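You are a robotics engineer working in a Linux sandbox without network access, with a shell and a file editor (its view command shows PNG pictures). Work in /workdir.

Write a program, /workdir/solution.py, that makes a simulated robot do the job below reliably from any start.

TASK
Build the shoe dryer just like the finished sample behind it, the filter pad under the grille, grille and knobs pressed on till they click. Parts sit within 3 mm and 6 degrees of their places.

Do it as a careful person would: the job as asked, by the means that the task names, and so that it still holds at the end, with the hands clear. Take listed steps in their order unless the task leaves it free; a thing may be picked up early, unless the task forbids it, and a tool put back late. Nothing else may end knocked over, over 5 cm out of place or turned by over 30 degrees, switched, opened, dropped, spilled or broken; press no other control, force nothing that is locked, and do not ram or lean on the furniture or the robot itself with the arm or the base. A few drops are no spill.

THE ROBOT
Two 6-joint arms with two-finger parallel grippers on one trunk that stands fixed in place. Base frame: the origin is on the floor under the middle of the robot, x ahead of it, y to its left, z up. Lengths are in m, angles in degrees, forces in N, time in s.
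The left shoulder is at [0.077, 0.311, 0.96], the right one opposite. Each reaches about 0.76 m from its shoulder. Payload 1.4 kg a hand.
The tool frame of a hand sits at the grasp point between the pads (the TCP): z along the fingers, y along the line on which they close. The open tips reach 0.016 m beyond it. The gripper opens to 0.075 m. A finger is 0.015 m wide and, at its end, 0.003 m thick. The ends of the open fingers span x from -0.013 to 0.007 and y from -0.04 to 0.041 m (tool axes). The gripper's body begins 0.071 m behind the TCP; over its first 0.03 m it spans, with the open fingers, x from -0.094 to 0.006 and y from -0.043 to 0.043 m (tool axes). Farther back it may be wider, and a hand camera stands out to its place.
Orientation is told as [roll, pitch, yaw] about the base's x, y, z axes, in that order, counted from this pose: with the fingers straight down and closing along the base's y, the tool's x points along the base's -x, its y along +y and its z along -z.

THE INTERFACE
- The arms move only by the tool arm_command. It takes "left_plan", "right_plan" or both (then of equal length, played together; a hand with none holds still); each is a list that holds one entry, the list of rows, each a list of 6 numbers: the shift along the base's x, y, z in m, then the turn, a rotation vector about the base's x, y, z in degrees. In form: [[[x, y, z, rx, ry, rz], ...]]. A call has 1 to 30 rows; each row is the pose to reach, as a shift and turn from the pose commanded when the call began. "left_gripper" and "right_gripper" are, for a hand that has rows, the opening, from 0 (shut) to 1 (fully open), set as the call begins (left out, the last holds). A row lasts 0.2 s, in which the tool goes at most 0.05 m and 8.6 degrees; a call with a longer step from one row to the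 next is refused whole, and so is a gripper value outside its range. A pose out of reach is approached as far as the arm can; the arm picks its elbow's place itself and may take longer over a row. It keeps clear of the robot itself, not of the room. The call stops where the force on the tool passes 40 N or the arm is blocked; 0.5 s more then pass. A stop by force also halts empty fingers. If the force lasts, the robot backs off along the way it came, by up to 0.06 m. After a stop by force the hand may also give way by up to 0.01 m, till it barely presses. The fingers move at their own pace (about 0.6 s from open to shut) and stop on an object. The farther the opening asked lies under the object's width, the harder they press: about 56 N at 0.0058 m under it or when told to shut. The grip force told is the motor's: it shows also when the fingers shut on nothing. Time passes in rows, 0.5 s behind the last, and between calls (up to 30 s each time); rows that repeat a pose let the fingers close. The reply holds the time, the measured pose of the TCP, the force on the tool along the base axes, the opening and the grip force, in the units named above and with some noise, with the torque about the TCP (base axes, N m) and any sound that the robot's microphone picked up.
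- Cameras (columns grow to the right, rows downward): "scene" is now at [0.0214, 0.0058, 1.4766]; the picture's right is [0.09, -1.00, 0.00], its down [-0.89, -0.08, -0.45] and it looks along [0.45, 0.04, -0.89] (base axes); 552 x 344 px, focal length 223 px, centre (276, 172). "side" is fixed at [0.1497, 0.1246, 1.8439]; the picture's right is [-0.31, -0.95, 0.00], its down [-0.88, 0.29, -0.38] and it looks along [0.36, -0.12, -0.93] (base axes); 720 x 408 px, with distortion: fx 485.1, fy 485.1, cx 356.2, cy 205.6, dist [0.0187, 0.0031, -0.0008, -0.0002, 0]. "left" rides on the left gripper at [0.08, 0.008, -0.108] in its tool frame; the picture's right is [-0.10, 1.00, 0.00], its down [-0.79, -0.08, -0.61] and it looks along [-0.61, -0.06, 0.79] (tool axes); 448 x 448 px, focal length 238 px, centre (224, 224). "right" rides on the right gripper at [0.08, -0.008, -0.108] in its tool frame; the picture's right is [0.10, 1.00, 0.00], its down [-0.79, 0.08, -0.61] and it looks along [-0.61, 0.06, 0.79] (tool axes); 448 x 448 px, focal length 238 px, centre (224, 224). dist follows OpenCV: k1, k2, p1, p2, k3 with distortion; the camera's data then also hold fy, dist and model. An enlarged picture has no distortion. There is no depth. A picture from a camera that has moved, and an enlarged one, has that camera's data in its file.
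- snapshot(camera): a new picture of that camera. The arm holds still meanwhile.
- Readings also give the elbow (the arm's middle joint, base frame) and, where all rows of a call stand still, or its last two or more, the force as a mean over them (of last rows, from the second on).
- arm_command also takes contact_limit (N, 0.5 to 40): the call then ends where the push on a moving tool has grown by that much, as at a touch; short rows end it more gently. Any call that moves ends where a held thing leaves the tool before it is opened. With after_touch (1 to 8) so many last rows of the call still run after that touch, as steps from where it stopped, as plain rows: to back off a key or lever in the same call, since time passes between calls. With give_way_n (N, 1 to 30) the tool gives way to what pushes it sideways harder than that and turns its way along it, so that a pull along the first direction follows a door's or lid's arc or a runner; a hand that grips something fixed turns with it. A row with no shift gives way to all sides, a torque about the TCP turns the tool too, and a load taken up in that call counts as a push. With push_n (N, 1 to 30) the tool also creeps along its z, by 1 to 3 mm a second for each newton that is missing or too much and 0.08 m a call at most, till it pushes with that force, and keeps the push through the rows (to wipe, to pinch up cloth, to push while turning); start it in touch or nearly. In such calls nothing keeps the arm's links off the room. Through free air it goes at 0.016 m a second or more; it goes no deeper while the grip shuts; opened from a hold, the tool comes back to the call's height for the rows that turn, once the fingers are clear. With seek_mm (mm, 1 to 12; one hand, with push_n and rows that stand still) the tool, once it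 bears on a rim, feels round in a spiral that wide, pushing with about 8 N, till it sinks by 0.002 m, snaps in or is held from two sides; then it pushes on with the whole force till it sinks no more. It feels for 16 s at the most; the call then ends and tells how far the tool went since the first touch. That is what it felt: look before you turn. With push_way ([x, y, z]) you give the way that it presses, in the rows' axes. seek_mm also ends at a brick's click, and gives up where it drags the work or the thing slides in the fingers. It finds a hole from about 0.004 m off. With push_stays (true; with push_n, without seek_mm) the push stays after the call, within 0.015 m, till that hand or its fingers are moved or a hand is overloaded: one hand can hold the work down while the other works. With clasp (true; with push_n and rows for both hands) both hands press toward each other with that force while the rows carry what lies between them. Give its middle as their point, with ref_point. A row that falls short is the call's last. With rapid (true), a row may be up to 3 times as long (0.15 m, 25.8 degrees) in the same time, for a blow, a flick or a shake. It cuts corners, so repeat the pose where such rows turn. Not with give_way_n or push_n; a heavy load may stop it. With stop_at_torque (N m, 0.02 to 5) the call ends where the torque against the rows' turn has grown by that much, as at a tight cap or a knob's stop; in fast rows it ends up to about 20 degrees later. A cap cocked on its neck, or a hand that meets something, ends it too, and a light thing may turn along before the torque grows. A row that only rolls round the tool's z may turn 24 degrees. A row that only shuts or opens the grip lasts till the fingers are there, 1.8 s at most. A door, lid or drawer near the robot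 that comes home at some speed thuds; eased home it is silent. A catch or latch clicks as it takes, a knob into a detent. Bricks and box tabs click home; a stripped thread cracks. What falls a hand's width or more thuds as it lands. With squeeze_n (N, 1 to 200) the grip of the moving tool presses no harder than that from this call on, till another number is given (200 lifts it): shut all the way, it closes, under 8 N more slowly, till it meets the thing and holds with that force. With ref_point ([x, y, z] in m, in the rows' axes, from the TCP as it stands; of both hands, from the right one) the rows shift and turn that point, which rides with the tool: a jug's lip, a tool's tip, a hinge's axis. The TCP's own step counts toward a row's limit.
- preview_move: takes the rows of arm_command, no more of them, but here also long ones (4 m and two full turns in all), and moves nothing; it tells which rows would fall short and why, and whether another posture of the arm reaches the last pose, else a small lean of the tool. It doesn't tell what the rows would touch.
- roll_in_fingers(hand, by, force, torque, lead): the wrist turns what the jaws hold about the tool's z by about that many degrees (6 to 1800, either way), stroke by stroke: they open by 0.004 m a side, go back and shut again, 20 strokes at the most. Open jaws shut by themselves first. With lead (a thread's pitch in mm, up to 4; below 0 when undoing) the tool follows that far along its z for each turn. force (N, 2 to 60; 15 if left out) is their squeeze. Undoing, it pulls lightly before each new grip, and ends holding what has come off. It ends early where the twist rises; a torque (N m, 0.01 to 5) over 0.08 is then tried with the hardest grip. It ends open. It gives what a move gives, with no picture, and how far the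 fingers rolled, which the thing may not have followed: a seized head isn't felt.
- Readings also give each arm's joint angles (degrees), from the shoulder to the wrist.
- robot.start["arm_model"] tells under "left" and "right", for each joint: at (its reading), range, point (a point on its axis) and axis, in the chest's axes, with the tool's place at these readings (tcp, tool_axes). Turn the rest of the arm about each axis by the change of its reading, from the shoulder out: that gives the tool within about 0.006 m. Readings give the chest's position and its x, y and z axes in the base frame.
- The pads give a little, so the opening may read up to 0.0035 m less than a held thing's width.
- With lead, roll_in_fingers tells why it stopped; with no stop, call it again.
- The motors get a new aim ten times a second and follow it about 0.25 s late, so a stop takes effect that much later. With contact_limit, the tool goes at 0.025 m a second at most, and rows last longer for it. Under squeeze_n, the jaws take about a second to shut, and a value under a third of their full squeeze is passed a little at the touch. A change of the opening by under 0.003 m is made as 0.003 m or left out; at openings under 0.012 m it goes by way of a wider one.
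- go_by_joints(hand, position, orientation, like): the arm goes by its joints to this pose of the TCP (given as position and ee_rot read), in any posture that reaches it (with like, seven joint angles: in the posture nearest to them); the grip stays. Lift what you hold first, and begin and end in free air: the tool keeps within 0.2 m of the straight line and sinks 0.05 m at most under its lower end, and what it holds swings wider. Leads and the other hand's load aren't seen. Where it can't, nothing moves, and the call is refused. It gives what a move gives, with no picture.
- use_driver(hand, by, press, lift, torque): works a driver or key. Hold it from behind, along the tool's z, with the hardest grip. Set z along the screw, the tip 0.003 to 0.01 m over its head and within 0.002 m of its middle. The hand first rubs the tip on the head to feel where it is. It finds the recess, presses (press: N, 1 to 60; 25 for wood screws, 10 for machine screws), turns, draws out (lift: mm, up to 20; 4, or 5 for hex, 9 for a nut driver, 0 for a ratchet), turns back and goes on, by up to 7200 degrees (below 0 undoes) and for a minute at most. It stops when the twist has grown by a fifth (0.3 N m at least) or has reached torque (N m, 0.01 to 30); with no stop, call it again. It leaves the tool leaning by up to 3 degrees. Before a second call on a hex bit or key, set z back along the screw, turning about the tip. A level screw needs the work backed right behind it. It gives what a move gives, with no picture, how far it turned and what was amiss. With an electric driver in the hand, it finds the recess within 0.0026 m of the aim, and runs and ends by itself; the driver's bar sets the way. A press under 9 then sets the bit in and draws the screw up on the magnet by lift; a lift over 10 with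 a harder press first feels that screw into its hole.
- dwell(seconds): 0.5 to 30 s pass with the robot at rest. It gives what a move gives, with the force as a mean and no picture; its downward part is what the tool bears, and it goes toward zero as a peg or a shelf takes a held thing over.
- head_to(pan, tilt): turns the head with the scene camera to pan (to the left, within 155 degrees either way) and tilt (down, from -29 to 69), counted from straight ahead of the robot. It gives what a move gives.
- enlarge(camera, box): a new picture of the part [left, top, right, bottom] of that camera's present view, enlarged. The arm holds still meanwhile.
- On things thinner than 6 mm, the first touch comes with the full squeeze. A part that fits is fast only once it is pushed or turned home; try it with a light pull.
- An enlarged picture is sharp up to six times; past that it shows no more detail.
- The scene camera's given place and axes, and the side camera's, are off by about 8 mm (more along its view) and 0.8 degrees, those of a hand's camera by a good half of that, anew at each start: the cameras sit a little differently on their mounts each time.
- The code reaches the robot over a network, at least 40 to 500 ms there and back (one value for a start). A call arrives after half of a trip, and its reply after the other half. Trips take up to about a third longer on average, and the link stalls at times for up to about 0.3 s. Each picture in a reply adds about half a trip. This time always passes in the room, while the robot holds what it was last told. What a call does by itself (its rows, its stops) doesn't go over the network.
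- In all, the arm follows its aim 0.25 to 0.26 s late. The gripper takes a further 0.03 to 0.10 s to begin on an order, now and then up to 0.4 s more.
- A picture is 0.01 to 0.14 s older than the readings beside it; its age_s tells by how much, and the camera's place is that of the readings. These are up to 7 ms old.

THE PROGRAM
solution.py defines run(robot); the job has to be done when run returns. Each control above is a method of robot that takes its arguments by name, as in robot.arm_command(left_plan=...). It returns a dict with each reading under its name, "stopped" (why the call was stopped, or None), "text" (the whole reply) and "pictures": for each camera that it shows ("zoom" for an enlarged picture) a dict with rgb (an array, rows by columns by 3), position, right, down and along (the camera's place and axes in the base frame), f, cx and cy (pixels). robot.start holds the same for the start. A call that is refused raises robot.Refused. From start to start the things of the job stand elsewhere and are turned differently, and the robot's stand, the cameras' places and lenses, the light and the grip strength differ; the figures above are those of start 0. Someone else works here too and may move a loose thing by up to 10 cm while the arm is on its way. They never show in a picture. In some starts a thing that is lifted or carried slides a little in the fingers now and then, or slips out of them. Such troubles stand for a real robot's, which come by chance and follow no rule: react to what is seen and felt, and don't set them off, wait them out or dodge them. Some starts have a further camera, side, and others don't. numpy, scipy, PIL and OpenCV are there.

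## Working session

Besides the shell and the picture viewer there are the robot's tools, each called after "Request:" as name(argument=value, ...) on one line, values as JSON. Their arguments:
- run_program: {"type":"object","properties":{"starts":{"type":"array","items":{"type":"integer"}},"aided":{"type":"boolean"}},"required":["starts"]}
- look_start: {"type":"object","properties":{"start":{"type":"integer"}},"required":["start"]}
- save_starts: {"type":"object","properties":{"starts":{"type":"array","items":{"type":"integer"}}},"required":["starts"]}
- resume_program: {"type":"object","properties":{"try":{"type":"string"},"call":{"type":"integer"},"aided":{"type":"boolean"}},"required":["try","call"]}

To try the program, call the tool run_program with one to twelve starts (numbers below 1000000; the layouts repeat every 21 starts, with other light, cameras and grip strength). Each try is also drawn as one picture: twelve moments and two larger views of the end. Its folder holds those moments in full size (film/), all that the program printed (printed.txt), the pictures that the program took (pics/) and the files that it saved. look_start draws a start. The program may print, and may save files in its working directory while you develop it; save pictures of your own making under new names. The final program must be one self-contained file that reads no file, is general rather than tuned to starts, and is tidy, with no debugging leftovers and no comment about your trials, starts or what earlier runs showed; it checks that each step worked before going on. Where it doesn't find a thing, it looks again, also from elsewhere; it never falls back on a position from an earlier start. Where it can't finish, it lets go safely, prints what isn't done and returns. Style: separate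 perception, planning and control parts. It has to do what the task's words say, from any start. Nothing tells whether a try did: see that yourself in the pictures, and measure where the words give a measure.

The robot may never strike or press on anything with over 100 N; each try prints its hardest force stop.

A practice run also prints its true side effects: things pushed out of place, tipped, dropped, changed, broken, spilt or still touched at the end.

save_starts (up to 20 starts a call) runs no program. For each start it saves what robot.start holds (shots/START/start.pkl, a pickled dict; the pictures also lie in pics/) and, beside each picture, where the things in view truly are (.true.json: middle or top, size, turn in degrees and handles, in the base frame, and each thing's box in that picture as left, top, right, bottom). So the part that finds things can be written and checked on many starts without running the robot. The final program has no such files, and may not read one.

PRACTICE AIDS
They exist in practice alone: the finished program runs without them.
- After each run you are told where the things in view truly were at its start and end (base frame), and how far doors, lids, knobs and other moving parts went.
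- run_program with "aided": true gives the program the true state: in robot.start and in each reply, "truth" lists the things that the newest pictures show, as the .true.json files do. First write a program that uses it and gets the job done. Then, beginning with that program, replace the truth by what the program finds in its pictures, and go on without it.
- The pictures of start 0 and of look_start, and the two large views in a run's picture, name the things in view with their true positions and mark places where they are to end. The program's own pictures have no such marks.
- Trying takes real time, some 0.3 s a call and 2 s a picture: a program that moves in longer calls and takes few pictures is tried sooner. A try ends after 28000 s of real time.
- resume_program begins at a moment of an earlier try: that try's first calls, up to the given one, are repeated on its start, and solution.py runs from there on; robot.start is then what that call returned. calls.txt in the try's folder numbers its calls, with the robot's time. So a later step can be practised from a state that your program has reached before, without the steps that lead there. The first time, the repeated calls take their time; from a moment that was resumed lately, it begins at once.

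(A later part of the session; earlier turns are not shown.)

```bash
cd /workdir; cat src/e_eyes.py
```

```text
# ======================================================================================================
# Perception: the cameras and what they tell about the scene
# ======================================================================================================


class Link:
    """The robot and its latest readings."""

    def __init__(self, robot):
        self.robot, self.reply = robot, robot.start

    def call(self, control, **arguments):
        self.reply = {**self.reply, **getattr(self.robot, control)(**arguments)}
        return self.reply

    def tool(self, hand):
        turn = Rotation.from_euler("xyz", self.reply[hand + "_ee_rot"], degrees=True).as_matrix()
        return pose(turn, self.reply[hand + "_position"]) @ TOOL_DOWN

    def joints(self, hand):
        return solve(SIDES[hand], self.tool(hand))

    def opening(self, hand):
        return self.reply[hand + "_grip_width"]


class Camera:
    """Gives views that are balanced on the white base. `correct` turns a told camera pose into the believed one."""

    def __init__(self, link, name, told, correct, colours=COLOURS):
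        picture = link.robot.start["pictures"][name]
        self.link, self.name, self.told, self.correct, self.colours = link, name, told, correct, colours
        self.f, self.centre = picture["f"], np.array([picture["cx"], picture["cy"]])
        self.size, self.gains = np.array(picture["rgb"].shape[1::-1]), np.ones(3, np.float32)

    def view(self, picture):
        rgb = np.clip(picture["rgb"] * self.gains, 0, 255).astype(np.uint8)
        centre = (picture["cx"] - 0.5, picture["cy"] - 0.5)
        return View(rgb, picture["f"], centre, self.correct(camera_pose(picture)), self.colours)

    def whole(self):
        return self.view(self.link.call("snapshot", camera=self.name)["pictures"][self.name])

    def part(self, corner, span):
        corner = np.clip(corner, 0, self.size - span)
        box = [float(v) for v in np.r_[corner, np.minimum(corner + span, self.size)]]
        return self.view(self.link.call("enlarge", camera=self.name, box=box)["pictures"]["zoom"])

    def bounds(self, points):
        pixels = project(self.correct(self.told()), self.f, self.centre, points).clip(0, self.size)
        return (pixels.min(0) + pixels.max(0)) / 2, np.ptp(pixels, axis=0)

    def close(self, shape, T, margin):
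        return self.around(apply(T, shape.skin), margin)

    def around(self, points, margin):
        """An enlarged view of the points and a margin round them."""
        middle, extent = self.bounds((points[:, None] + margin * np.vstack([np.eye(3), -np.eye(3)])).reshape(-1, 3))
        span = max((extent / self.size).max(), 1 / 6) * self.size
        return self.whole() if span[0] > 0.9 * self.size[0] else self.part(middle - span / 2, span)

    def mosaic(self, points, zoom=3):
        """Enlarged views that cover the points, joined into one."""
        middle, extent = self.bounds(points)
        span = self.size / zoom
        counts = np.clip(np.ceil(extent / span - 0.05), 1, zoom).astype(int)
        first = np.round(np.clip(middle - counts * span / 2, 0, self.size - counts * span) * zoom) / zoom
        rows = [[self.part(first + span * [i, j], span) for i in range(counts[0])] for j in range(counts[1])]
        rgb = np.vstack([np.hstack([tile.rgb for tile in row]) for row in rows])
        return View(rgb, rows[0][0].f, rows[0][0].centre, rows[0][0].T)

    def balance(self, view, base, others):
        top = view.image[(level_mask(view, base, 240, 114, 0) & ~grown(silhouette(view, others), 3)) > 0]
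        top = top[(top.max(1) < 247) & (top.min(1) > 110)]
        if len(top) > 500:
            white = np.median(top, axis=0) / self.gains
            self.gains = (white.mean() / white).astype(np.float32)


class Eyes:
    """Keeps the scene up to date. The head camera's first view of the base fixes the world's frame."""

    def __init__(self, link):
        self.link, self.scene, self.first_view = link, None, None
        self.head_pose, self.head_error = camera_pose(link.robot.start["pictures"]["scene"]), np.eye(4)
        self.head = Camera(link, "scene", lambda: self.head_pose, lambda told: told @ self.head_error)
        self.models, self.cameras = {}, {}
        for hand in SIDES:
            self.add_arm(hand)

    def add_arm(self, hand):
        link = self.link
        lens = inv(link.tool(hand)) @ camera_pose(link.robot.start["pictures"][hand])
        model = self.models[hand] = ArmModel(SIDES[hand], lens, link.reply["head pan, tilt"][0] * DEG)
        self.cameras[hand] = Camera(link, hand, lambda: link.tool(hand) @ lens,
                                    lambda told: model.camera(solve(model.side, told @ inv(lens))), HAND_COLOURS)

    def arm_things(self, hand):
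        model, q = self.models[hand], self.link.joints(hand)
        return model.things(q, self.link.opening(hand)) + [(CAMERA_ARM, model.tool(q))]

    def robot_things(self):
        return [(TRUNK, np.eye(4))] + [thing for hand in SIDES for thing in self.arm_things(hand)]

    def own_fingers(self, hand, view):
        return hand_things(view.T @ inv(self.models[hand].mount), self.link.opening(hand))

    def aim_head(self, pan, tilt):
        self.link.call("head_to", pan=float(pan), tilt=float(np.clip(tilt, -29, 69)))
        self.head_pose = self.head.whole().T @ inv(self.head_error)

    def discover(self):
        """Finds the base and reads the sample. Tells whether both were seen."""
        view = self.head.whole()
        view = View(cv2.resize(view.rgb, None, fx=2, fy=2, interpolation=cv2.INTER_CUBIC), 2 * view.f, 2 * view.centre + 0.5, view.T)
        rough = find_base(view, self.robot_things())
        if rough.score < LIKELY:
            return False
        x, y, z = (rough.T @ shift(y=0.04))[:3, 3] - view.T[:3, 3]
        self.aim_head(np.arctan2(y, x) / DEG, np.arctan2(-z, np.hypot(x, y)) / DEG)
        others = self.robot_things()
        view = self.head.close(BASE, rough.T, 0.03)
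        base = locate(DRYER_BASE, [rough.T], view, 0.03, spread(20, [1, 1, 3]), others)
        if base.score < LIKELY:
            return False
        self.head.balance(view, base.T, others)
        level = moved(base.T, np.r_[0, 0, 0, turn_between(base.T[:3, 2], UP)])
        self.head_error = inv(self.head_pose) @ level @ inv(base.T) @ view.T
        sample = find_sample(self.head.mosaic(apply(level, cuboid(0.5, 0.25, 0, 0.1, y=0.3))), level, others)
        if sample.score < 0.5:
            return False
        seats = read_sample(self.head.close(FINISHED, sample.T, 0.005), sample.T, others)
        things = [(PLINTH, sample.T), (BASE, sample.T)] + [(seat.kind.shape, sample.T @ seat.place) for seat in seats]
        self.scene = Scene(level, things, seats)
        for model in self.models.values():
            model.face(np.arctan2(level[1, 1], level[0, 1]))
        return True

    def survey(self):
        """Checks the base and all known parts with the head camera, and looks for the parts that are missing."""
        scene, robot = self.scene, self.robot_things()
        view = self.head.mosaic(apply(scene.base, np.vstack([WORK_AREA, cuboid(0.8, 0.36, -0.05, 0.09)])))
        self.follow_base(view, robot)
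        for part in list(scene.parts):
            others = robot + scene.things([part])
            if visible_share(part.kind.shape, part.T, view, others) < 0.4:
                continue
            if part in scene.loose:
                finding = locate(part.kind, [part.T], view, 0.005, ON_A_TOP, others, best=1)
                if finding.score > LIKELY:
                    part.T = finding.T if norm(difference(part.T, finding.T)[:3]) > 0.002 else part.T
                else:
                    scene.remove(part)
            elif colour_agreement(part.kind, part.T, view, others) < 0.1:
                scene.remove(part)
        self.find_seated(view, robot)
        changed = changes(self.first_view or view, view)
        self.search(view, robot, changed)
        self.search_changes(view, robot, changed)
        self.first_view = self.first_view or view

    def find_seated(self, view, robot):
        """Takes note of parts that turn out to be in their seats after a failed move."""
        scene = self.scene
        for seat in (seat for seat in scene.seats if scene.failed(seat.kind) and not seat.kind.clicks):
            kind, goal = seat.kind, scene.base @ seat.place
            near = [part for part in scene.loose if part.kind is kind and norm(part.T[:3, 3] - goal[:3, 3]) < 0.012]
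            others = robot + scene.things(near)
            if seat.ready and (near or kind in scene.missing()) and colour_agreement(kind, goal, view, others) > 0.4:
                finding = find_standing(kind, goal, [self.head.close(kind.shape, goal, 0.02)], others)
                if finding and finding.score > 0.65 and is_seated(kind, finding.T, goal):
                    seat.part = Part(kind, goal)
                    scene.parts = [part for part in scene.parts if part not in near] + [seat.part]

    def follow_base(self, view, robot):
        scene = self.scene
        others = robot + scene.things()[1:]
        base = locate(DRYER_BASE, [scene.base], view, 0.01, spread([5, 5, 0.1], [0.05, 0.05, 3]), others, best=1)
        if base.fit is None or base.fit.quality < 0.5:
            turned = scene.base @ rot(2, np.arange(-30, 31, 5) * DEG)
            wide = locate(DRYER_BASE, turned, view, 0.12, spread([9, 9, 0.1], [0.05, 0.05, 5]), robot)
            base = wide if wide.score > max(base.score + 0.1, LIKELY) else Finding(DRYER_BASE, scene.base)
        if norm(apply(base.T, BASE.points) - apply(scene.base, BASE.points)).max() > 0.002:
            for seat in scene.seats:
                if seat.part:
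                    seat.part.T = base.T @ inv(scene.base) @ seat.part.T
            scene.base = base.T

    def unexplained(self, view, robot, changed):
        """Mask of where the view shows the work area and nothing that is known to stand there."""
        scene = self.scene
        covered = silhouette(view, robot + scene.things()[1:] + scene.phantoms)
        covered |= silhouette(view, [(BASE, scene.base)]) & ~changed
        area = level_mask(view, scene.base, *np.ptp(WORK_AREA, axis=0)[:2] / MM + [60, 100], -BASE_HEIGHT, y=45)
        return area & ~grown(covered, 2)

    def search(self, view, robot, changed):
        scene, disturbed = self.scene, self.first_view is not None
        free = self.unexplained(view, robot, changed)
        for found in find_parts(view, scene.missing(), free, scene.base, robot + scene.things(), disturbed):
            scene.parts.append(Part(found.kind, found.T, doubtful=disturbed or found.score < 0.7))

    def search_changes(self, view, robot, changed):
        """Suspects a missing part where its colour has turned up since the first survey."""
        scene = self.scene
        for kind in scene.missing():
            pixel = largest_patch(view, kind.colour, self.unexplained(view, robot, changed) & changed)
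            if pixel is not None:
                x, y, _ = view.on_level([pixel], scene.level + 0.02)[0]
                scene.parts.append(Part(kind, shift(x, y, scene.level) @ kind.rests[0], doubtful=True))

    def surroundings(self, camera, point, kind):
        """An enlarged view of all that may belong to a part near a point."""
        return camera.around(point[None], 1.5 * kind.shape.radius + 0.02)

    def examine(self, hand, part, above):
        """Settles how a doubtful part lies, from the head's view `above` and the hand's present one."""
        scene, point = self.scene, middle_of(part.kind.shape, part.T)
        near = self.surroundings(self.cameras[hand], point, part.kind)
        finding = identify(part.kind, point, above, near, scene.base, scene.things([part]))
        if finding.score > LIKELY:
            part.T, part.doubtful = finding.T, False
        else:
            scene.dismiss(part)

    def search_by_hand(self, hand):
        view = self.cameras[hand].whole()
        self.search(view, self.own_fingers(hand, view), np.zeros_like(view.shown))

    def calibrate(self, hand):
        """Learns about an arm's errors from one view of the base, if the base is seen well. Returns the view."""
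        model, scene, camera = self.models[hand], self.scene, self.cameras[hand]
        view = camera.whole()
        others = self.own_fingers(hand, view) + scene.things()[1:]
        unsure = np.sqrt(np.diag(model.doubt(model.joints_at(view.T), scene.base)))
        guesses = scene.base @ rot(2, np.array([0, -0.7, 0.7, -1.5, 1.5, -2.5, 2.5]) * unsure[5])
        base = locate(DRYER_BASE, guesses, view, min(3 * norm(unsure[:3]), 0.08), 2 * unsure.reshape(2, 3).max(1).repeat(3), others, level=False)
        if base.fit and base.fit.quality > 0.7 and base.fit.count > 60:
            model.learn(model.joints_at(view.T), scene.base, inv(view.T) @ base.T, base.fit.information)
            camera.balance(view, base.T, others)
        return view

    def find_fingertips(self, hand, views):
        """Learns where the fingers are from views in which they stand before different backgrounds."""
        model, tips = self.models[hand], fingertips(self.link.opening(hand))
        views = [View(view.rgb, view.f, view.centre, model.mount) for view in views]
        fit = fit_shape(tips, np.eye(4), spread(4, 0.3), views, reaches=(9, 6, 4, 3, 2, 1.5))
        if fit.quality > 0.4:
            model.learn_tcp((inv(model.mount) @ fit.T)[:3, 3])

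    def part_on_table(self, hand, part, reach):
        """Where a part stands, as that arm has to take it; None if it isn't seen there."""
        kind = part.kind
        view = self.cameras[hand].close(kind.shape, part.T, reach + 0.008)
        others = self.own_fingers(hand, view) + self.scene.things([part])
        turns = (0, -12, 12) if reach > 0.01 else (0,)
        guesses = [moved(part.T, np.r_[0, 0, 0, 0, 0, turn * DEG]) for turn in turns]
        sigma = spread([2.5, 2.5, 1.2], [0.6, 0.6, 4]) if kind.is_upright(part.T) else spread([2.5, 2.5, 1.5], [2, 2, 4])
        finding = locate(kind, guesses[:1] if kind.turns > 2 else guesses, view, reach, sigma, others, best=1)
        return finding.T if finding.score > LIKELY else None

    def hold_of(self, hand, kind, hold, turns=(0,)):
        """A held part's pose in the tool's frame, given what it's believed to be; None if it isn't seen."""
        model = self.models[hand]
        tool = model.tool(self.link.joints(hand))
        view = self.cameras[hand].close(kind.shape, tool @ hold, 0.018)
        tool = view.T @ inv(model.mount)
        finding = find_held(kind, tool, hold, [view], self.own_fingers(hand, view), turns)
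        return inv(tool) @ finding.T if finding else None

    def at_seat(self, hand, seat, hold=None, part=None, learn=False):
        """Measures a part near its seat with the hand's and the head's camera.

        It is either held (`hold`) or stands free (`part`). Returns its pose, the pose that it is to have and its
        hold, or None if it isn't seen.
        """
        model, scene, camera = self.models[hand], self.scene, self.cameras[hand]
        kind, goal, held = seat.kind, scene.base @ seat.place, part is None
        whole = camera.whole()
        q = model.joints_at(whole.T)
        T = model.tool(q) @ hold if held else part.T
        near, above = camera.close(kind.shape, T, 0.016), self.head.close(kind.shape, T, 0.04)
        things = scene.things([part])[1:]

        others = self.own_fingers(hand, whole) + things + [(kind.shape, T)]
        base = fit_shape(BASE, scene.base, 2 * model.doubt(q, scene.base), [whole, near], others, reaches=(7, 5, 4, 3, 2, 1.5))
        if base.quality > 0.5:
            if learn:
                model.learn(q, scene.base, inv(whole.T) @ base.T, base.information)
            near.T = scene.base @ inv(base.T) @ near.T
        tool = near.T @ inv(model.mount)
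        T = tool @ hold if held else T
        arm = self.own_fingers(hand, near) + self.arm_things(hand)[3:-1]
        base = fit_shape(BASE, scene.base, spread(0.5, 0.05), [above], arm + things + [(kind.shape, T)], reaches=(3, 2, 1.5))
        if base.quality > 0.5:
            above.T = scene.base @ inv(base.T) @ above.T

        views, others = [near, above], arm + things + [(BASE, scene.base)]
        if seat.under and seat.under.kind in DUCTS:
            duct = seat.under.part
            rest = [thing for thing in others if thing[1] is not duct.T] + [(kind.shape, T)]
            fit = fit_shape(duct.kind.shape, scene.base @ seat.under.place, spread([0.5, 0.5, 0.3], 0.7), views, rest,
                            duct.kind.colour, reaches=reaches_for(near, T, 0.002))
            goal = fit.T @ inv(seat.under.place) @ seat.place if fit.quality > 0.4 else goal
        finding = find_held(kind, tool, hold, views, others) if held else find_standing(kind, T, views, others)
        return (finding.T, most_like(finding.T, goal @ kind.twins), inv(tool) @ finding.T) if finding else None
```

```bash
cd /workdir; cat src/d_finding.py
```

```text
# ======================================================================================================
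# Perception: finding things
# ======================================================================================================


def middle_of(shape, T):
    return T[:3, :3] @ shape.middle + T[:3, 3]


def edge_layers(view):
    """Eight maps of how clear an edge of each direction is, smeared so that a near miss still counts."""
    dx, dy = cv2.Sobel(view.image, -1, 1, 0) / 8, cv2.Sobel(view.image, -1, 0, 1) / 8
    xx, xy, yy = (dx * dx).sum(2), (dx * dy).sum(2), (dy * dy).sum(2)
    size = np.sqrt(xx + yy) * 14 / np.sqrt(norm(view.image) + 60)
    clear, angle = size / (size + 10), 0.5 * np.arctan2(2 * xy, xx - yy)
    layers = [grown(clear * np.cos(angle - k * np.pi / 8) ** 8, 1) for k in range(8)]
    return [np.where(view.shown, cv2.GaussianBlur(layer, (0, 0), 0.9), 0.25) for layer in layers]


def scan(kind, poses, view, reach, others=(), level=True, best=3):
    """Slides each pose by up to `reach` across the view and returns the likeliest results.

    With `level` the poses keep their height, else their distance from the camera.
    """
    shape, eye = kind.shape, view.T[:3, 3]
    middles = np.array([middle_of(shape, T) for T in poses])
    middle = middles.mean(0)
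    distance, pixel = norm(middle - eye), np.clip(shape.radius / 32, 0.7 * MM, 2 * MM)
    radius = shape.radius * distance / max(distance - shape.radius, distance / 2) + 6 * pixel
    radius += norm(np.cross(middles - middle, unit(middle - eye))).max()
    window = view.facing(middle, radius + reach, int(2 * (radius + reach) / pixel))
    span = int(reach / pixel) + 1
    colour = np.where(window.shown, likeness(window, kind.colour), 0.4)
    layers = np.pad(np.array(edge_layers(window) + [colour], np.float32), ((0, 0), (span, span), (span, span)), "edge")
    slid = np.lib.stride_tricks.sliding_window_view(layers, (2 * span + 1,) * 2, axis=(1, 2))

    def mean(layer, pixels):
        x, y = np.clip(pixels.round().astype(int), 0, window.size - 1).T
        return slid[layer, y, x].mean(0) if len(x) else 0

    results = []
    for T, here in zip(poses, middles):
        seen = edge_points(shape, T, window, others, gap=4, most=150)
        if len(seen.points) < 8:
            continue
        rim, outward = seen.pixels[seen.outline], seen.normals[seen.outline]
        direction = np.round(np.arctan2(seen.normals[:, 1], seen.normals[:, 0]) * 8 / np.pi).astype(int) % 8
        score = mean(direction, seen.pixels) + 0.5 * mean(8, rim - 3 * outward) - 0.35 * mean(8, rim + 3 * outward)
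        y, x = np.unravel_index(score.argmax(), score.shape)
        pixels = window.pixels(here[None]) + [x - span, y - span]
        there = window.on_level(pixels, here[2]) if level else eye + unit(window.rays(pixels)) * norm(here - eye)
        results.append((score.max(), shift(*there[0] - here) @ T))
    return [T for _, T in sorted(results, key=lambda result: -result[0])[:best]]


def bare_pixels(shape, T, view, others):
    """Masks of a shape's silhouette, and of what the other things leave visible of it."""
    own = silhouette(view, [(shape, T)])
    nearer = [(s, X) for s, X in others if hidden(apply(inv(X) @ T, shape.skin), (inv(X) @ view.T)[:3, 3], s).any()]
    bare = own & view.shown & ~grown(silhouette(view, [thing for thing in nearer if thing[0] is not BASE]), 1)
    for _, X in (thing for thing in nearer if thing[0] is BASE):
        above = apply(inv(X) @ T, shape.points)
        if abs(above[:, :2].mean(0) / BASE.high[:2]).max() < 1:
            above[:, 2] = np.maximum(above[:, 2], -0.003)
            bare &= cv2.fillConvexPoly(np.zeros_like(own), cv2.convexHull(view.pixels(above, X).astype(np.int32)), 1)
        else:
            bare &= ~silhouette(view, [(BASE, X)])
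    return own, bare


def window_on(shape, T, view):
    return view.facing(middle_of(shape, T), 1.25 * shape.radius + 5 * MM, 128)


def visible_share(shape, T, view, others):
    own, bare = bare_pixels(shape, T, window_on(shape, T, view), others)
    return bare.sum() / max(own.sum(), 1)


def colour_agreement(kind, T, view, others=()):
    """From 0 to 1: the part's colour should fill its silhouette and end at its outline."""
    window = window_on(kind.shape, T, view)
    own, bare = bare_pixels(kind.shape, T, window, others)
    inside = (grown(own, -2) & bare) > 0
    around = (grown(own, 6) & ~grown(own, 2) & window.shown & ~grown(silhouette(window, others), 1)) > 0
    colour = likeness(window, kind.colour)
    if inside.sum() <= 0.12 * own.sum():
        return 0.0
    return float(colour[inside].mean() * (1 - (colour[around].mean() if around.any() else 0)))


@dataclass
class Finding:
    kind: Kind
    T: np.ndarray
    score: float = 0.0
    fit: Fit = None


def own_axes(T, sigma):
    """Covariance in the frame T of errors whose standard deviations are given along the outer frame's axes."""
    turn = np.kron(np.eye(2), T[:3, :3])
    return turn.T @ np.diag(sigma ** 2) @ turn


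def reaches_for(view, T, slack):
    """How far to look for edges, round by round, when they may be off by the length `slack`."""
    pixels = slack * view.f / norm(T[:3, 3] - view.T[:3, 3])
    return [r for r in (20, 14, 9, 6) if r < pixels] + [4, 3, 2, 1.5]


def locate(kind, poses, view, reach, sigma, others=(), level=True, best=3):
    """The pose that the view bears out best, starting from rough poses; sigma is along the world's axes."""
    found = Finding(kind, poses[0])
    starts = scan(kind, poses, view, reach, others, level, best)
    if kind is SHOE and level and len(poses) > 1:
        starts += [T @ SHOE_REVERSED for T in starts[:1]]
    for T in [*starts, poses[0]]:
        reaches = reaches_for(view, T, max(4 * MM, kind.shape.radius / 12))
        fit = fit_shape(kind.shape, T, own_axes(T, sigma), [view], others, kind.colour, reaches=reaches)
        score = (fit.quality + colour_agreement(kind, fit.T, view, others)) / 2
        if score > found.score:
            found = Finding(kind, fit.T, score, fit)
    return found


def resting_poses(kind, rest, pixel, level, view):
    """A part lying in one way on a level top, seen at a pixel, in all its directions."""
    height = level + middle_of(kind.shape, rest)[2]
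    x, y, _ = view.on_level([pixel], height)[0]
    same = np.sum((rest @ kind.twins @ inv(rest))[:, 2, 2] > 0.99)
    return shift(x, y, level) @ rot(2, np.arange(0, 360 / same - 1, 15) * DEG) @ rest


def seeds(view, colour, free, scale, most):
    """The middles of the patches of a colour within the mask `free`, which the caller may shrink meanwhile.

    Patches that stand alone come before those that belong to a wide area of the colour.
    """
    taken, alone = np.zeros_like(free), 1 - 0.6 * cv2.blur(likeness(view, colour), (9 * scale,) * 2)
    for _ in range(most):
        density = cv2.blur(likeness(view, colour) * (free & ~taken), (scale, scale))
        _, peak, _, pixel = cv2.minMaxLoc(cv2.blur(density, (scale, scale)) * alone)
        if peak < 0.22:
            return
        cv2.circle(taken, pixel, int(1.3 * scale), 1, -1)
        yield pixel


def level_mask(view, T, w, d, z, x=0, y=0):
    """Mask of a level rectangle, given in mm in the frame T."""
    corners = apply(T, rect(w, d, z, x, y) * MM)
    outline = np.concatenate([np.linspace(a, b, 20) for a, b in zip(corners, np.roll(corners, 1, axis=0))])
    outline = outline[apply(inv(view.T), outline)[:, 2] > 0.03]
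    mask = np.zeros_like(view.shown)
    if len(outline):
        cv2.fillConvexPoly(mask, cv2.convexHull(view.pixels(outline).astype(np.int32)), 1)
    return mask & view.shown


def pixel_scale(view, length, level):
    return max(int(length * view.f / norm(view.on_level([view.size / 2], level)[0] - view.T[:3, 3])), 2)


LIKELY = 0.55   # the score from which a finding is taken for real
ON_A_TOP = spread([6, 6, 1], [0.5, 0.5, 10])
USUAL_HEIGHT = 0.78   # of the base's top on a work bench; the search starts there


def find_base(view, others):
    """The empty base: a white box with six dark openings, with its front toward the robot."""
    best = Finding(DRYER_BASE, None)
    free = level_mask(view, np.eye(4), 2000, 2000, USUAL_HEIGHT / MM) & ~silhouette(view, others)
    for pixel in seeds(view, "white", free, pixel_scale(view, 0.07, USUAL_HEIGHT), 40):
        for level in USUAL_HEIGHT + np.array([0, -0.07, 0.07]):
            x, y, _ = view.on_level([pixel], level)[0]
            if np.hypot(x, y) < 0.95 and best.score < 0.7:
                poses = shift(x, y, level) @ rot(2, np.arctan2(y, x) + np.arange(-138, -40, 8) * DEG)
                finding = locate(DRYER_BASE, poses, view, 0.1, spread(40, [1.5, 1.5, 6]), others, best=2)
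                best = max(best, finding, key=lambda f: f.score)
    return best


def find_sample(view, base, others):
    """The sample's base: a white box like the empty one, on a plinth behind it."""
    best = Finding(SAMPLE_BASE, None)
    free = level_mask(view, base, 900, 450, 50, y=350) & ~silhouette(view, [*others, (BASE, base)])
    for pixel in seeds(view, "white", free, pixel_scale(view, 0.04, base[2, 3]), 12):
        for level in base[2, 3] + np.arange(0.02, 0.11, 0.02) if best.score < 0.68 else ():
            poses = pose(base[:3, :3], view.on_level([pixel], level)[0]) @ rot(2, np.array([0, -5, 5]) * DEG)
            finding = locate(SAMPLE_BASE, poses, view, 0.12, spread(20, [0.3, 0.3, 4]), others, best=1)
            best = max(best, finding, key=lambda f: f.score)
    return best


def read_sample(view, sample, others):
    """The seats that the sample shows filled, in the order to fill them: low and front before high and back."""

    def seat(kind, spot, height, under=None, turn=0):
        return Seat(kind, shift(*np.r_[spot, height] * MM) @ rot(2, turn * DEG), under)

    def likelihood(seats):
        return sum(locate(s.kind, [sample @ s.place], view, 2 * MM, spread(1.5, 0.5), [*others, (BASE, sample)]
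                          + [(t.kind.shape, sample @ t.place) for t in seats if t is not s], best=1).score for s in seats)

    def columns(spot):
        for duct in DUCTS:
            below, height = seat(duct, spot, -SOCKET_DEPTH), duct.shape.high[2] / MM - SOCKET_DEPTH - SPIGOT
            for nozzle, turn in ((MITTEN, 0), (SHOE, 0), (SHOE, 180)):
                yield [below, seat(nozzle, spot, height, below, turn)]

    pad = seat(PAD, WELL, -SOCKET_DEPTH)
    knobs = max(([seat(kind, pin, 1) for kind, pin in zip(order, PINS)]
                 for order in itertools.permutations((HEAT_KNOB, TIMER_KNOB))), key=likelihood)
    uprights = [max(columns(spot), key=likelihood) for spot in DUCT_SOCKETS]
    seats = [pad, seat(GRILLE, WELL, 0, pad), *knobs, seat(CEDAR, SLOT, -SOCKET_DEPTH)]
    for duct in (SHORT_DUCT, LONG_DUCT):
        seats += [column[k] for k in (0, 1) for column in uprights if column[0].kind is duct]
    return seats


def part_at(kind, pixel, view, base, others, any_way):
    """The part that explains a pixel best: standing on the table or, with `any_way`, also fallen or on the base."""
    table, best = base[2, 3] - BASE_HEIGHT * MM, Finding(kind, None)
    levels = (table, base[2, 3]) if any_way and silhouette(view, [(BASE, base)])[pixel[::-1]] else (table,)
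    for rest, level in itertools.product(kind.rests if any_way else kind.rests[:1], levels):
        poses = resting_poses(kind, rest, pixel, level, view)
        finding = locate(kind, poses, view, kind.shape.radius * 0.8 + 5 * MM, ON_A_TOP, others)
        over_base = is_over(base, middle_of(kind.shape, finding.T))
        finding.score -= 0.08 * (rest is not kind.rests[0]) + 0.1 * over_base + (over_base == (level == table))
        if finding.score > best.score and grown(silhouette(view, [(kind.shape, finding.T)]), 3)[pixel[::-1]]:
            best = finding
        if best.score > 0.85:
            break
    return best


def find_parts(view, wanted, free, base, known, any_way):
    """Finds parts of the wanted kinds where the mask `free` allows. `known` holds (shape, pose) pairs."""
    found, free, scale = [], free.copy(), pixel_scale(view, 0.014, base[2, 3] - BASE_HEIGHT * MM)
    for colour in COLOURS:
        kinds, options, chosen = [kind for kind in wanted if kind.colour == colour], [], []
        for pixel in seeds(view, colour, free, scale, 3 * len(kinds) + 10 if kinds else 0):
            others = known + [(f.kind.shape, f.T) for f in found + chosen]
            findings = {kind: part_at(kind, pixel, view, base, others, any_way) for kind in set(kinds)}
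            best = max(findings.values(), key=lambda f: f.score)
            if best.score > LIKELY:
                free &= ~grown(silhouette(view, [(best.kind.shape, best.T)]), 2)
                options.append([findings[kind] for kind in kinds])
                pairs = linear_sum_assignment([[min(LIKELY - f.score, 0) for f in row] for row in options])
                chosen = [options[i][j] for i, j in zip(*pairs) if options[i][j].score > LIKELY]
            if sum(f.score > 0.78 for f in chosen) == len(kinds):
                break
        found += chosen
    return found


def changes(before, view):
    """Mask of where a view differs from an earlier one that was taken in the same direction."""
    onto = np.c_[np.eye(2), view.centre - before.centre]
    image = cv2.warpAffine(before.image, onto, view.size, dst=view.image.copy(), borderMode=cv2.BORDER_TRANSPARENT)
    return (norm(view.image - image) > 35).astype(np.uint8)


def largest_patch(view, colour, free):
    """The middle of the largest patch of a colour within the mask `free`; None if there are only specks."""
    mask = grown(grown((likeness(view, colour) > 0.4).astype(np.uint8) & free, -1), 3)
    _, _, stats, middles = cv2.connectedComponentsWithStats(mask)
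    areas = stats[1:, cv2.CC_STAT_AREA]
    return middles[1 + areas.argmax()] if areas.max(initial=0) > 150 else None


def right_way_up(kind, T, views, others):
    """T, or T turned over if the light and dark spots on the part's faces speak for that."""
    def brightness(view, spots, T):
        return np.log(lookup(view.image, view.pixels(spots * MM, T)[None]).sum(-1) + 15).mean()

    def evidence(view, T):
        return sum(brightness(view, light, T) - brightness(view, dark, T) + head_start
                   for side, light, dark, head_start in kind.faces
                   if side * unit((inv(T) @ view.T)[:3, 3] - kind.shape.middle)[2] > 0.3)

    findings = [(view, locate(kind, [T], view, 0.005, spread(2, 0.7), others, best=1)) for view in views]
    doubt = sum(f.score ** 2 * (evidence(view, f.T @ kind.flip) - evidence(view, f.T)) for view, f in findings)
    return T @ kind.flip if doubt > 0 else T


def identify(kind, point, above, near, base, others):
    """However a part lies near a point: what the view from above suggests is put to the test in the near view."""
    shape, table = kind.shape, base[2, 3] - BASE_HEIGHT * MM
    pixel, reach = above.pixels(point[None])[0], 0.8 * shape.radius + 5 * MM

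    def tested(T, sigma, levels, handicap):
        ray = middle_of(shape, T) - above.T[:3, 3]
        poses = [shift(*ray * (level - shape.lowest(T)) / ray[2]) @ T for level in levels]
        T = locate(kind, poses, near, 0.008, sigma, others, level=len(levels) == 1, best=1).T
        T = fit_shape(shape, T, own_axes(T, sigma), [near, above], others, kind.colour, reaches=(6, 4, 3)).T
        findings = [locate(kind, [T], view, 0.003, spread(1.5, 0.7), others, best=1) for view in (near, above)]
        low, high = sorted(finding.score for finding in findings)
        return Finding(kind, findings[0].T, 0.4 * low + 0.6 * high - handicap)

    found = []
    for level, rest in itertools.product((table, base[2, 3]), kind.rests):
        poses = resting_poses(kind, rest, pixel, level, above)
        if level == table or is_over(base, middle_of(shape, poses[0]), 0.02):
            T = locate(kind, poses, above, reach, ON_A_TOP, others).T
            found.append(tested(T, ON_A_TOP, [level], 0.03 * (rest is not kind.rests[0])))
    if max(finding.score for finding in found) < 0.82:
        poses = np.concatenate([resting_poses(kind, lean, pixel, table + 0.02, above) for lean in kind.leans])
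        for T in scan(kind, poses, above, reach, others, best=14):
            T = locate(kind, [T], above, 0.003, spread([12, 12, 20], 7), others, best=1).T
            found.append(tested(T, spread(5, 7), table + np.arange(0, 0.075, 0.007), 0.06))
    best = max(found, key=lambda finding: finding.score)
    return Finding(kind, right_way_up(kind, best.T, [near, above], others), best.score)


def best_fit(kind, guesses, covariance, views, others, slack):
    """The best of the fits from each guess, as seen in the first view."""
    best = Finding(kind, guesses[0])
    for T in guesses:
        fit = fit_shape(kind.shape, T, covariance, views, others, kind.colour, reaches=reaches_for(views[0], T, slack))
        score = 0.7 * fit.quality + 0.3 * colour_agreement(kind, fit.T, views[0], others)
        best = max(best, Finding(kind, fit.T, score, fit), key=lambda f: f.score)
    return best


def find_held(kind, tool, hold, views, others, turns=(0,)):
    """A part in the fingers. It may have slid between them, or turned upright by one of `turns` (degrees)."""
    def doubt(slide, swing):
        lever = adjoint(inv(hold) @ shift(z=PINCH))
        return lever @ np.diag(spread([slide, 1, slide], [0.8, swing, 0.8 + 5 * (len(turns) > 1)]) ** 2) @ lever.T

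    T = tool @ hold
    best = best_fit(kind, [T], doubt(2, 2), views, others, 0.003)
    if best.score < 0.75 or len(turns) > 1:
        pinch = tool @ shift(z=PINCH)
        swung = [moved(pinch, np.r_[0, 0, 0, 0, 0, turn * DEG]) @ rot(1, swing * DEG) @ inv(pinch) @ T
                 for turn in turns for swing in range(-28, 29, 7)]
        starts = scan(kind, swung, views[0], 0.014, others, level=False) or [T]
        if len(turns) == 1:
            starts = [shift(*-(inv(tool) @ X @ inv(T) @ pinch)[1, 3] * tool[:3, 1]) @ X for X in starts]
        wide = best_fit(kind, starts, doubt(5, 6) + np.diag(spread(0, 3 * (len(turns) > 1)) ** 2), views, others, 0.004)
        farther = norm(apply(wide.T, kind.shape.corners) - apply(best.T, kind.shape.corners)).mean()
        best = wide if wide.score > best.score + 0.06 + min(farther / 0.13, 0.12) else best
    return best if best.score > 0.45 else None


def find_standing(kind, T, views, others):
    """A part that should be seated at T, but may have stuck on the way or tilted."""
    best = best_fit(kind, [T], spread(1.2, 1.5), views, others, 0.003)
    if best.score < 0.75:
        tilts = [np.eye(4)] + [rot(axis, angle * DEG) for axis in (0, 1) for angle in (-20, -10, 10, 20)]
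        guesses = [shift(z=share * kind.entry) @ T @ tilt for share in (0.3, 0.65, 1) for tilt in tilts]
        starts = scan(kind, guesses, views[0], 0.008, others)
        wide = best_fit(kind, starts or [T], spread(3, 5), views, others, 0.004)
        best = wide if wide.score > best.score + 0.1 else best
    return best if best.score > 0.45 else None
```

```bash
cd /workdir; cat src/g_planning.py
```

```text
# ======================================================================================================
# Planning
# ======================================================================================================

PICK_GAP, RELEASE_GAP = 0.010, 0.004   # between each open finger and the part
LIFT = 0.03                            # height over the rim or the table from which a part is lowered
TIGHT, ROOMY = 0.005, 0.016            # clearances that are just enough, and comfortable
MOVE_COST = 1.0
MOST_MOVES, MOST_FAILURES = 70, 10   # in all, and for each kind of part


class Obstacles:
    """Boxes round (shape, pose, trust) triples. A well known thing may be approached closer by its trust."""

    def __init__(self, things):
        self.boxes = [(T @ shift(*(solid.min(0) + solid.max(0)) / 2), np.ptp(solid, axis=0) / 2, trust)
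                      for shape, T, trust in things for solid in shape.solids]

    @classmethod
    def of(cls, scene, without=(), more=(), seated=()):
        loose = scene.loose
        parts = [(part.kind.shape, part.T, 0 if part in loose else 0.003) for part in scene.parts if part not in without]
        parts += [(shape, T, 0.003) for shape, T in seated] + [(shape, T, 0) for shape, T in scene.sample]
        rough = [(shape, T, -0.01) for shape, T in [(TRUNK, np.eye(4)), *more]]
        return cls([(TABLE, scene.base, 0.004), (BASE, scene.base, 0.004), *parts, *rough])

    def gaps(self, spheres, far=0.06):
        """Clearance from each box (columns) of each set of spheres (rows), up to `far`."""
        middles = spheres[..., :3].mean(1)
        extents = (norm(spheres[..., :3] - middles[:, None]) + spheres[..., 3]).max(1)
        gaps = np.full((len(spheres), len(self.boxes)), far)
        for k, (T, half, trust) in enumerate(self.boxes):
            into = inv(T)
            near = np.flatnonzero(norm(np.maximum(abs(apply(into, middles)) - half, 0)) < extents + far)
            beyond = abs(apply(into, spheres[near, :, :3].reshape(-1, 3))) - half
            distance = norm(np.maximum(beyond, 0)) + np.minimum(beyond.max(1), 0)
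            gaps[near, k] = np.minimum((distance.reshape(spheres[near].shape[:2]) - spheres[near, :, 3]).min(1) + trust, far)
        return gaps


def opening_for(width, gap):
    return np.minimum(width + 2 * gap, FULL_OPENING)


def approach_of(tool):
    """The direction in which the tool comes to a part: halfway between downward and along the fingers."""
    return unit(tool[..., :3, 2] - UP)


def backed_off(kind, T, tool):
    """The tool, withdrawn from a part at T until the fingers are well clear of it."""
    way = -approach_of(tool)
    corners = apply(T, kind.shape.corners) - (tool @ shift(z=PINCH))[..., None, :3, 3]
    length = (corners * way[..., None, :]).sum(-1).max(-1) + 0.03
    out = tool.copy()
    out[..., :3, 3] += way * length[..., None]
    return out


def grasp_costs(kind, places, models, obstacles, grasps, seating=False, useful=True):
    """How awkward it is for each arm to take or leave a part with each grasp: an array (place, arm, grasp)."""
    grasps, widths, own = grasps
    costs = np.full((len(places), len(models), len(grasps)), np.inf)
    hands = hand_spheres(opening_for(widths, RELEASE_GAP if seating else PICK_GAP))
    palms = Obstacles([(kind.shape, np.eye(4), 0.003)]).gaps(carried(grasps, hand_spheres(widths + 0.03)), ROOMY)

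    # First what depends on the part's stance alone: the fingers point downward and stay above its foot.
    stances, stance = np.unique(places[:, 2, :3].round(4), axis=0, return_inverse=True)
    spheres, ups = carried(grasps, hands), np.einsum("si,gij->sgj", stances, grasps[:, :3, :3])
    feet = (stances @ kind.shape.points.T).min(1, keepdims=True)
    above = np.array([(spheres[..., :3] @ up - spheres[..., 3]).min(1) for up in stances]) > feet - 0.012
    handy = above & (ups[..., 2] < -np.cos(76 * DEG)) & (abs(ups[..., 1]) < 0.6) & (palms.min(1) > TIGHT) & useful
    p, g = np.nonzero(handy[stance.ravel()])
    tools = (shift(z=kind.drop * seating) @ places)[p] @ grasps[g]
    keep = np.max([model.slack(model.joints(tools)) for model in models], axis=0) > DEG
    p, g, tools = p[keep], g[keep], tools[keep]

    gaps = obstacles.gaps(carried(tools, hands[g]), ROOMY)
    keep = gaps.min(1) > TIGHT
    p, g, tools, gaps = p[keep], g[keep], tools[keep], gaps[keep]
    lift = LIFT + (kind.entry - kind.drop) * seating
    press = 0.05 if kind.clicks and seating else 0.005
    keys = np.stack([tools, shift(z=lift) @ tools, backed_off(kind, places[p], tools), shift(z=-press) @ tools])
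    slack = np.array([model.slack(model.joints(keys)).min(0) for model in models])
    for T in (keys[1], keys[2], (keys[0] + keys[2]) / 2):
        gaps = np.minimum(gaps, obstacles.gaps(carried(T, hands[g]), ROOMY))
    gaps = np.c_[gaps, palms[g]]
    crowding = ((1 - gaps / ROOMY) ** 2).sum(1) * 1.5
    tilt = np.arccos(-keys[0, :, 2, 2].clip(-1, 1))
    cost = crowding + (0.5 if seating else 0.2) * (tilt / (55 * DEG)) ** 3 + own[g] / 2
    sights = np.linspace(apply(keys[2], LENS[None]), (keys[0] @ shift(z=PINCH))[:, None, :3, 3], 10, axis=1)[:, :8, 0]
    cost += 1 - obstacles.gaps(np.dstack([sights, np.zeros(sights.shape[:2])]), 0.01).min(1).clip(0) / 0.01
    if seating and kind.clicks:
        cost += (tilt / (46 * DEG)) ** 6
    for k, model in enumerate(models):
        fits = np.flatnonzero((slack[k] > DEG) & (gaps.min(1) > TIGHT))
        fits = fits[obstacles.gaps(model.link_spheres(model.joints(keys[0, fits])), ROOMY).min(1) > 2 * TIGHT]
        cramp = sum(np.maximum(1 - slack[k, fits] / (wanted * DEG), 0) ** 2 for wanted in (20, 10))
        costs[p[fits], k, g[fits]] = cost[fits] + cramp
    return costs


def table_spots(scene):
    """Places on the table among those of the loose parts, since nothing else is known of the table's extent."""
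    feet = apply(inv(scene.base), np.array([middle_of(part.kind.shape, part.T) for part in scene.parts]))
    hull = ConvexHull(np.vstack([feet[:, :2], rect(0.5, 0.3, 0)[:, :2]])).equations
    grid = np.mgrid[-0.6:0.6:0.02, -0.3:0.3:0.02].reshape(2, -1).T
    behind = (grid[:, 1] > -0.02) & (abs(grid[:, 0]) < 0.2 + grid[:, 1])
    grid = grid[((grid @ hull[:, :2].T + hull[:, 2]).max(1) < 0.005) & ~behind]
    return apply(scene.base, np.c_[grid, np.full(len(grid), -BASE_HEIGHT * MM)])


def stages(scene, part, stances, avoid, most, turns):
    """Poses at free spots of the table where a part can be left for the time being."""
    spots = scene.spots if avoid is None else scene.spots[norm((scene.spots - avoid)[:, :2]) > 0.17]
    heights = np.array([shift(z=z) for z in (0.02, 0.07, 0.12)])
    room = Obstacles.of(scene, [part]).gaps(carried(heights, np.c_[spots, np.zeros(len(spots))]).swapaxes(0, 1), 0.12)
    room = room[:, 1:].min(1) - norm(part.kind.shape.high - part.kind.shape.middle) * 0.7
    chosen = []
    while len(chosen) < most and room.max(initial=0) > 0.025:
        chosen.append(spots[room.argmax()])
        room[norm(spots - chosen[-1]) < 0.07] = 0
    poses = [shift(*spot) @ turn @ stance for spot in chosen for turn in rot(2, turns * DEG) for stance in stances]
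    return np.reshape(poses, (-1, 4, 4))


def halts_for(scene, part, avoid):
    """Stages for a part on its way. One that has fallen may need some at which it is only half set up."""
    kind = part.kind
    if kind.is_upright(part.T):
        return stages(scene, part, kind.rests[:1], avoid, 16, np.arange(0, 360 / kind.turns, 15))
    now = kind.uprightness(part.T)
    rests = [rest for rest in kind.rests if kind.uprightness(rest) > now + 0.3 or rest is kind.rests[0]]
    return stages(scene, part, [*rests, kind.rest_like(part.T)], avoid, 6, np.arange(0, 360, 24))


@dataclass
class Move:
    """One arm takes a part and leaves it at `place`, which is in its seat or, without one, on the table."""
    cost: float
    part: Part = None
    arm: int = 0
    grasp: np.ndarray = None
    width: float = 0.0
    place: np.ndarray = None
    seat: Seat = None
    skewed: bool = False


def reluctance(scene, kind, tools):
    """Extra cost of tool poses like those of moves that have failed."""
    cost = np.zeros(tools.shape[:-2])
    for failed in (T for other, *ends in scene.failures if other is kind for T in ends):
        as_slanted = tools[..., 2, :3] @ failed[2, :3] > np.cos(4 * DEG)
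        alike = np.einsum("...ij,ij", tools[..., :3, :3], failed[:3, :3]) > 1 + 2 * np.cos(18 * DEG)
        cost += 0.15 * as_slanted + 0.5 * alike * (norm(tools[..., :3, 3] - failed[:3, 3]) < 0.015)
    return cost


def pick_costs(scene, models, part, obstacles, grasps):
    costs = grasp_costs(part.kind, part.T[None], models, obstacles, grasps)[0]
    return costs + reluctance(scene, part.kind, part.T @ grasps[0])


def is_remote(scene, models, part):
    """Tells whether a part is much easier to take with a far grasp than with a proper one."""
    obstacles = Obstacles.of(scene, [part])
    proper = pick_costs(scene, models, part, obstacles, part.kind.grasps).min()
    return proper > MOVE_COST and proper > pick_costs(scene, models, part, obstacles, part.kind.far_grasps).min() + MOVE_COST


def first_move(scene, models, part, seat, ignoring=(), avoid=None, skewed=False):
    """The first move of the cheapest series that takes a part to a seat or, without one, to a free spot."""
    kind, obstacles = part.kind, Obstacles.of(scene, [part, *ignoring])
    grasps = kind.far_grasps if skewed else kind.grasps
    start = pick_costs(scene, models, part, obstacles, grasps) + MOVE_COST
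    places, to_go = np.empty((0, 4, 4)), np.empty((0,) + start.shape)
    if seat:
        places = scene.base @ seat.place @ kind.twins
        to_go = grasp_costs(kind, places, models, obstacles, grasps, seating=True)
        to_go += reluctance(scene, kind, places[:, None] @ grasps[0])[:, None]
    if not np.isfinite(start).any() or (seat and not np.isfinite(to_go).any()):
        return Move(np.inf)
    seated = len(places)
    if not seat or (start + to_go).min() > start.min() + to_go.min() + MOVE_COST:
        halts, useful = halts_for(scene, part, avoid), np.isfinite(np.r_[start[None], to_go]).any((0, 1))
        if not kind.is_upright(part.T):
            useful = np.arange(len(useful)) % 2 == 0
        onward = halting = grasp_costs(kind, halts, models, obstacles, grasps, useful=useful)
        if seat:
            onward = np.full_like(halting, np.inf)
            for _ in range(3):
                held = np.concatenate([to_go, onward]).min(0)
                onward = halting + MOVE_COST + (halting + held).min((1, 2), keepdims=True)
        places, to_go = np.concatenate([places, halts]), np.concatenate([to_go, onward])
    total = start + to_go
    if not np.isfinite(total).any():
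        return Move(np.inf)
    p, arm, g = np.unravel_index(total.argmin(), total.shape)
    return Move(total.min(), part, arm, grasps[0][g], grasps[1][g], places[p], seat if p < seated else None, skewed)


def clearing_move(scene, models, part, seat=None, depth=2):
    """A move that takes something out of the way of a part's move."""
    for spot in [part.T[:3, 3]] + ([(scene.base @ seat.place)[:3, 3]] if seat else []):
        near = sorted((other for other in scene.loose if other is not part and norm(other.T[:3, 3] - spot) < 0.22),
                      key=lambda other: norm(other.T[:3, 3] - spot))
        if not (near and first_move(scene, models, part, seat, ignoring=near).part):
            continue
        for other in near:
            if first_move(scene, models, part, seat, ignoring=[o for o in near if o is not other]).part:
                near = [o for o in near if o is not other]
        for other in near:
            move = first_move(scene, models, other, None, avoid=spot)
            if not move.part and depth > 1:
                move = clearing_move(scene, models, other, depth=depth - 1)
            if move.part:
                return move
    return Move(np.inf)


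def rescue_move(scene, models, move):
    """A move that fetches a part which the given move would wall in."""
    now = Obstacles.of(scene, scene.loose)
    then = Obstacles.of(scene, scene.loose, seated=[(move.part.kind.shape, move.place)])
    for part in scene.loose:
        if part is not move.part and norm(part.T[:3, 3] - move.place[:3, 3]) < 0.3:
            before, after = (grasp_costs(part.kind, part.T[None], models, obstacles, part.kind.grasps).min()
                             for obstacles in (now, then))
            if after > before + 0.6:
                rescue = first_move(scene, models, part, None)
                rescue = rescue if rescue.part else clearing_move(scene, models, part)
                if rescue.part:
                    return rescue
    return Move(np.inf)


def next_move(scene, models):
    """The next move: seats are filled in their order, as far as the parts are known and can be got at."""
    for seat in scene.seats:
        parts = [part for part in scene.loose if part.kind is seat.kind and seat.ready]
        parts = parts if scene.failed(seat.kind) < MOST_FAILURES else []
        moves = (first_move(scene, models, part, seat) for part in parts)
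        move = min(moves, key=lambda move: move.cost, default=Move(np.inf))
        for part in parts:
            move = move if move.part else clearing_move(scene, models, part, seat)
            if move.part in (None, part) and is_remote(scene, models, part):
                fetch = first_move(scene, models, part, None, skewed=True)
                move = fetch if fetch.part else move
        if move.seat:
            rescue = rescue_move(scene, models, move)
            return rescue if rescue.part else move
        if move.part:
            return move
    return None


def parked(model, outward=75, lean=-5):
    """Joint angles of an arm that is folded up and swung aside."""
    return np.array([np.clip(model.ahead / DEG + model.side * outward, -140, 140), lean, -5 - lean, 80, 0, 0]) * DEG


def hidden_by_arm(model, q, points, eye):
    things = model.things(q, FULL_OPENING)
    return np.any([hidden(apply(inv(T), points), (inv(T) @ eye)[:3, 3], shape) for shape, T in things], axis=0)


def out_of_sight(model, points, eye, swings=(75, 95)):
    """The parked pose in which an arm hides the fewest of the points from the eye."""
    poses = [parked(model, outward, lean) for lean in (-5, 15, 30) for outward in swings]
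    return min(poses, key=lambda q: hidden_by_arm(model, q, points, eye).sum())


def viewpoints(model, target, obstacles, most):
    """Joint angles, as varied as can be, from which the hand's camera sees a point from a safe distance."""
    x, y = target[:2] - shoulder_of(model.side)[:2, 3]
    for distances in ((0.24, 0.3), (0.38, 0.46)):
        cameras = [shift(*target) @ rot(2, np.arctan2(y, x) + around * DEG) @ rot(1, np.pi - slant * DEG) @ shift(z=-distance)
                   @ rot(2, (90 + roll) * DEG) @ rot(0, -12 * DEG)
                   for around in range(-60, 61, 20) for slant in (25, 40, 55) for distance in distances for roll in (-35, 0, 35)]
        q = model.joints_at(np.array(cameras))
        q = q[model.slack(q) > 12 * DEG]
        spheres = np.concatenate([carried(model.tool(q), hand_spheres(FULL_OPENING)), model.link_spheres(q)], -2)
        q = q[obstacles.gaps(spheres).min(1) > 0.05]
        if len(q) >= most:
            break
    chosen = [q[norm(q - q.mean(0)).argmin()]] if len(q) else []
    while 0 < len(chosen) < min(most, len(q)):
        chosen.append(q[norm(q[:, None] - chosen).min(1).argmax()])
    return chosen


def levelled(kind, T, level):
    """The nearest pose to T in which a part rests on a level top."""
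    T = moved(T, np.r_[0, 0, 0, turn_between(T[:3, :3] @ kind.rest_like(T)[2, :3], UP)])
    return shift(z=level - kind.shape.lowest(T)) @ T


def squared(hold, grasp, skewed):
    """A part's pose in the tool's frame once the closing fingers have centred it and turned it square to them."""
    if skewed:
        return hold
    pinch = hold @ grasp @ shift(z=PINCH)
    centred = moved(pinch, np.r_[0, -pinch[1, 3], 0, turn_between(pinch[:3, 1], (0, 1, 0))])
    return centred @ inv(pinch) @ hold


def placing_costs(scene, model, kind, hold, width, places, seating=False):
    """How awkward each place is for a part that is held in this way."""
    grasp = (inv(hold)[None], np.array([width]), np.zeros(1))
    return grasp_costs(kind, places, [model], Obstacles.of(scene), grasp, seating).ravel()


def resting_place(scene, model, kind, hold, width, tool):
    """The easiest place on the table to leave a held part: at rest if possible, else just above it in any way."""
    tilts = TOOL_DOWN @ rot(1, np.arange(-40, 61, 20) * DEG) @ hold
    for stances in (kind.rests, kind.stances(tilts[:, 2, :3], 0)):
        for lift in (0, 0.006, 0.012):
            places = shift(z=lift) @ stages(scene, Part(kind, tool @ hold), stances, None, 16, np.arange(0, 360, 15))
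            costs = placing_costs(scene, model, kind, hold, width, places)
            costs += norm(places[:, :3, 3] - tool[:3, 3]) + 2 * np.array([not kind.is_upright(T) for T in places])
            if np.isfinite(costs).any():
                return places[costs.argmin()]
    return None


def lookouts(things, models, point, eye, obstacles):
    """(arm's number, joint angles) for looking at a point, best first: unhindered, and across the eye's view."""
    def merit(option):
        camera = models[option[0]].camera(option[1])[:3, 3]
        spots = point + 0.015 * directions(20)
        covered = [hidden(apply(inv(T), spots), apply(inv(T), camera[None])[0], shape) for shape, T in things]
        across_view = norm(np.cross(unit(camera - point), unit(eye - point)))
        return min(across_view, 0.6) - 2 * np.any(covered, axis=0).mean() - 2 * norm(camera - point)

    options = [(k, q) for k, model in enumerate(models) for q in viewpoints(model, point, obstacles[k], 8)]
    return sorted(options, key=merit, reverse=True)


def laden(kind, hold, opening):
    """Spheres of a hand with a part in it."""
    skin = apply(hold, kind.shape.skin)
    return np.vstack([hand_spheres(opening), np.c_[skin, np.zeros(len(skin))]])


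def way_length(model, a, b):
    tools = model.tool(np.linspace(a, b, 5))
    return norm(np.diff(tools[..., :3, 3], axis=0)).sum(0) + 0.1 * abs(a - b).max(-1)


def route(model, start, goal, body, obstacles, margins=(0.03, 0.018, 0.009, 0.002)):
    """Joint angles to pass through from start to goal. `body` is spheres in the tool's frame."""
    ends = np.array([start, goal])
    raised = [shift(z=up) @ model.tool(ends) @ shift(z=-back) for up in (0, 0.04, 0.09, 0.16) for back in (0, 0.05, 0.11)]
    folded = [[q[0], lean * DEG, elbow * DEG, 50 * DEG, q[4] * keep, q[5] * keep]
              for q in ends for lean, elbow in ((0, 0), (25, -35)) for keep in (0, 1)]
    vias = np.vstack([model.joints(np.concatenate(raised[1:])), folded])
    nodes = np.vstack([ends, vias[model.slack(vias) > 0]])

    def clearance(q):
        spheres = np.concatenate([carried(model.tool(q), body), model.link_spheres(q)], -2)
        return obstacles.gaps(spheres).min(1)

    at_ends, tips = clearance(ends), model.tool(ends)[:, :3, 3]
    if at_ends[1] < -0.002:
        return None
    lengths = way_length(model, *np.broadcast_arrays(nodes[:, None], nodes[None]))
    for margin in margins:
        weights, checked = lengths + 0.02, set()
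        while True:
            _, before = dijkstra(weights, indices=0, return_predecessors=True)
            if before[1] < 0:
                break
            path = [1]
            while path[0] != 0:
                path.insert(0, before[path[0]])
            for a, b in set(zip(path, path[1:])) - checked:
                q = np.linspace(nodes[a], nodes[b], int(lengths[a, b] / 0.008) + 2)
                away = norm(model.tool(q)[:, None, :3, 3] - tips)
                if (clearance(q) < np.minimum(margin, (at_ends - 0.001 + 8 * margin * away).min(1))).any():
                    weights[a, b] = np.inf
                    break
                checked.add((a, b))
            else:
                return nodes[path]
    return None
```

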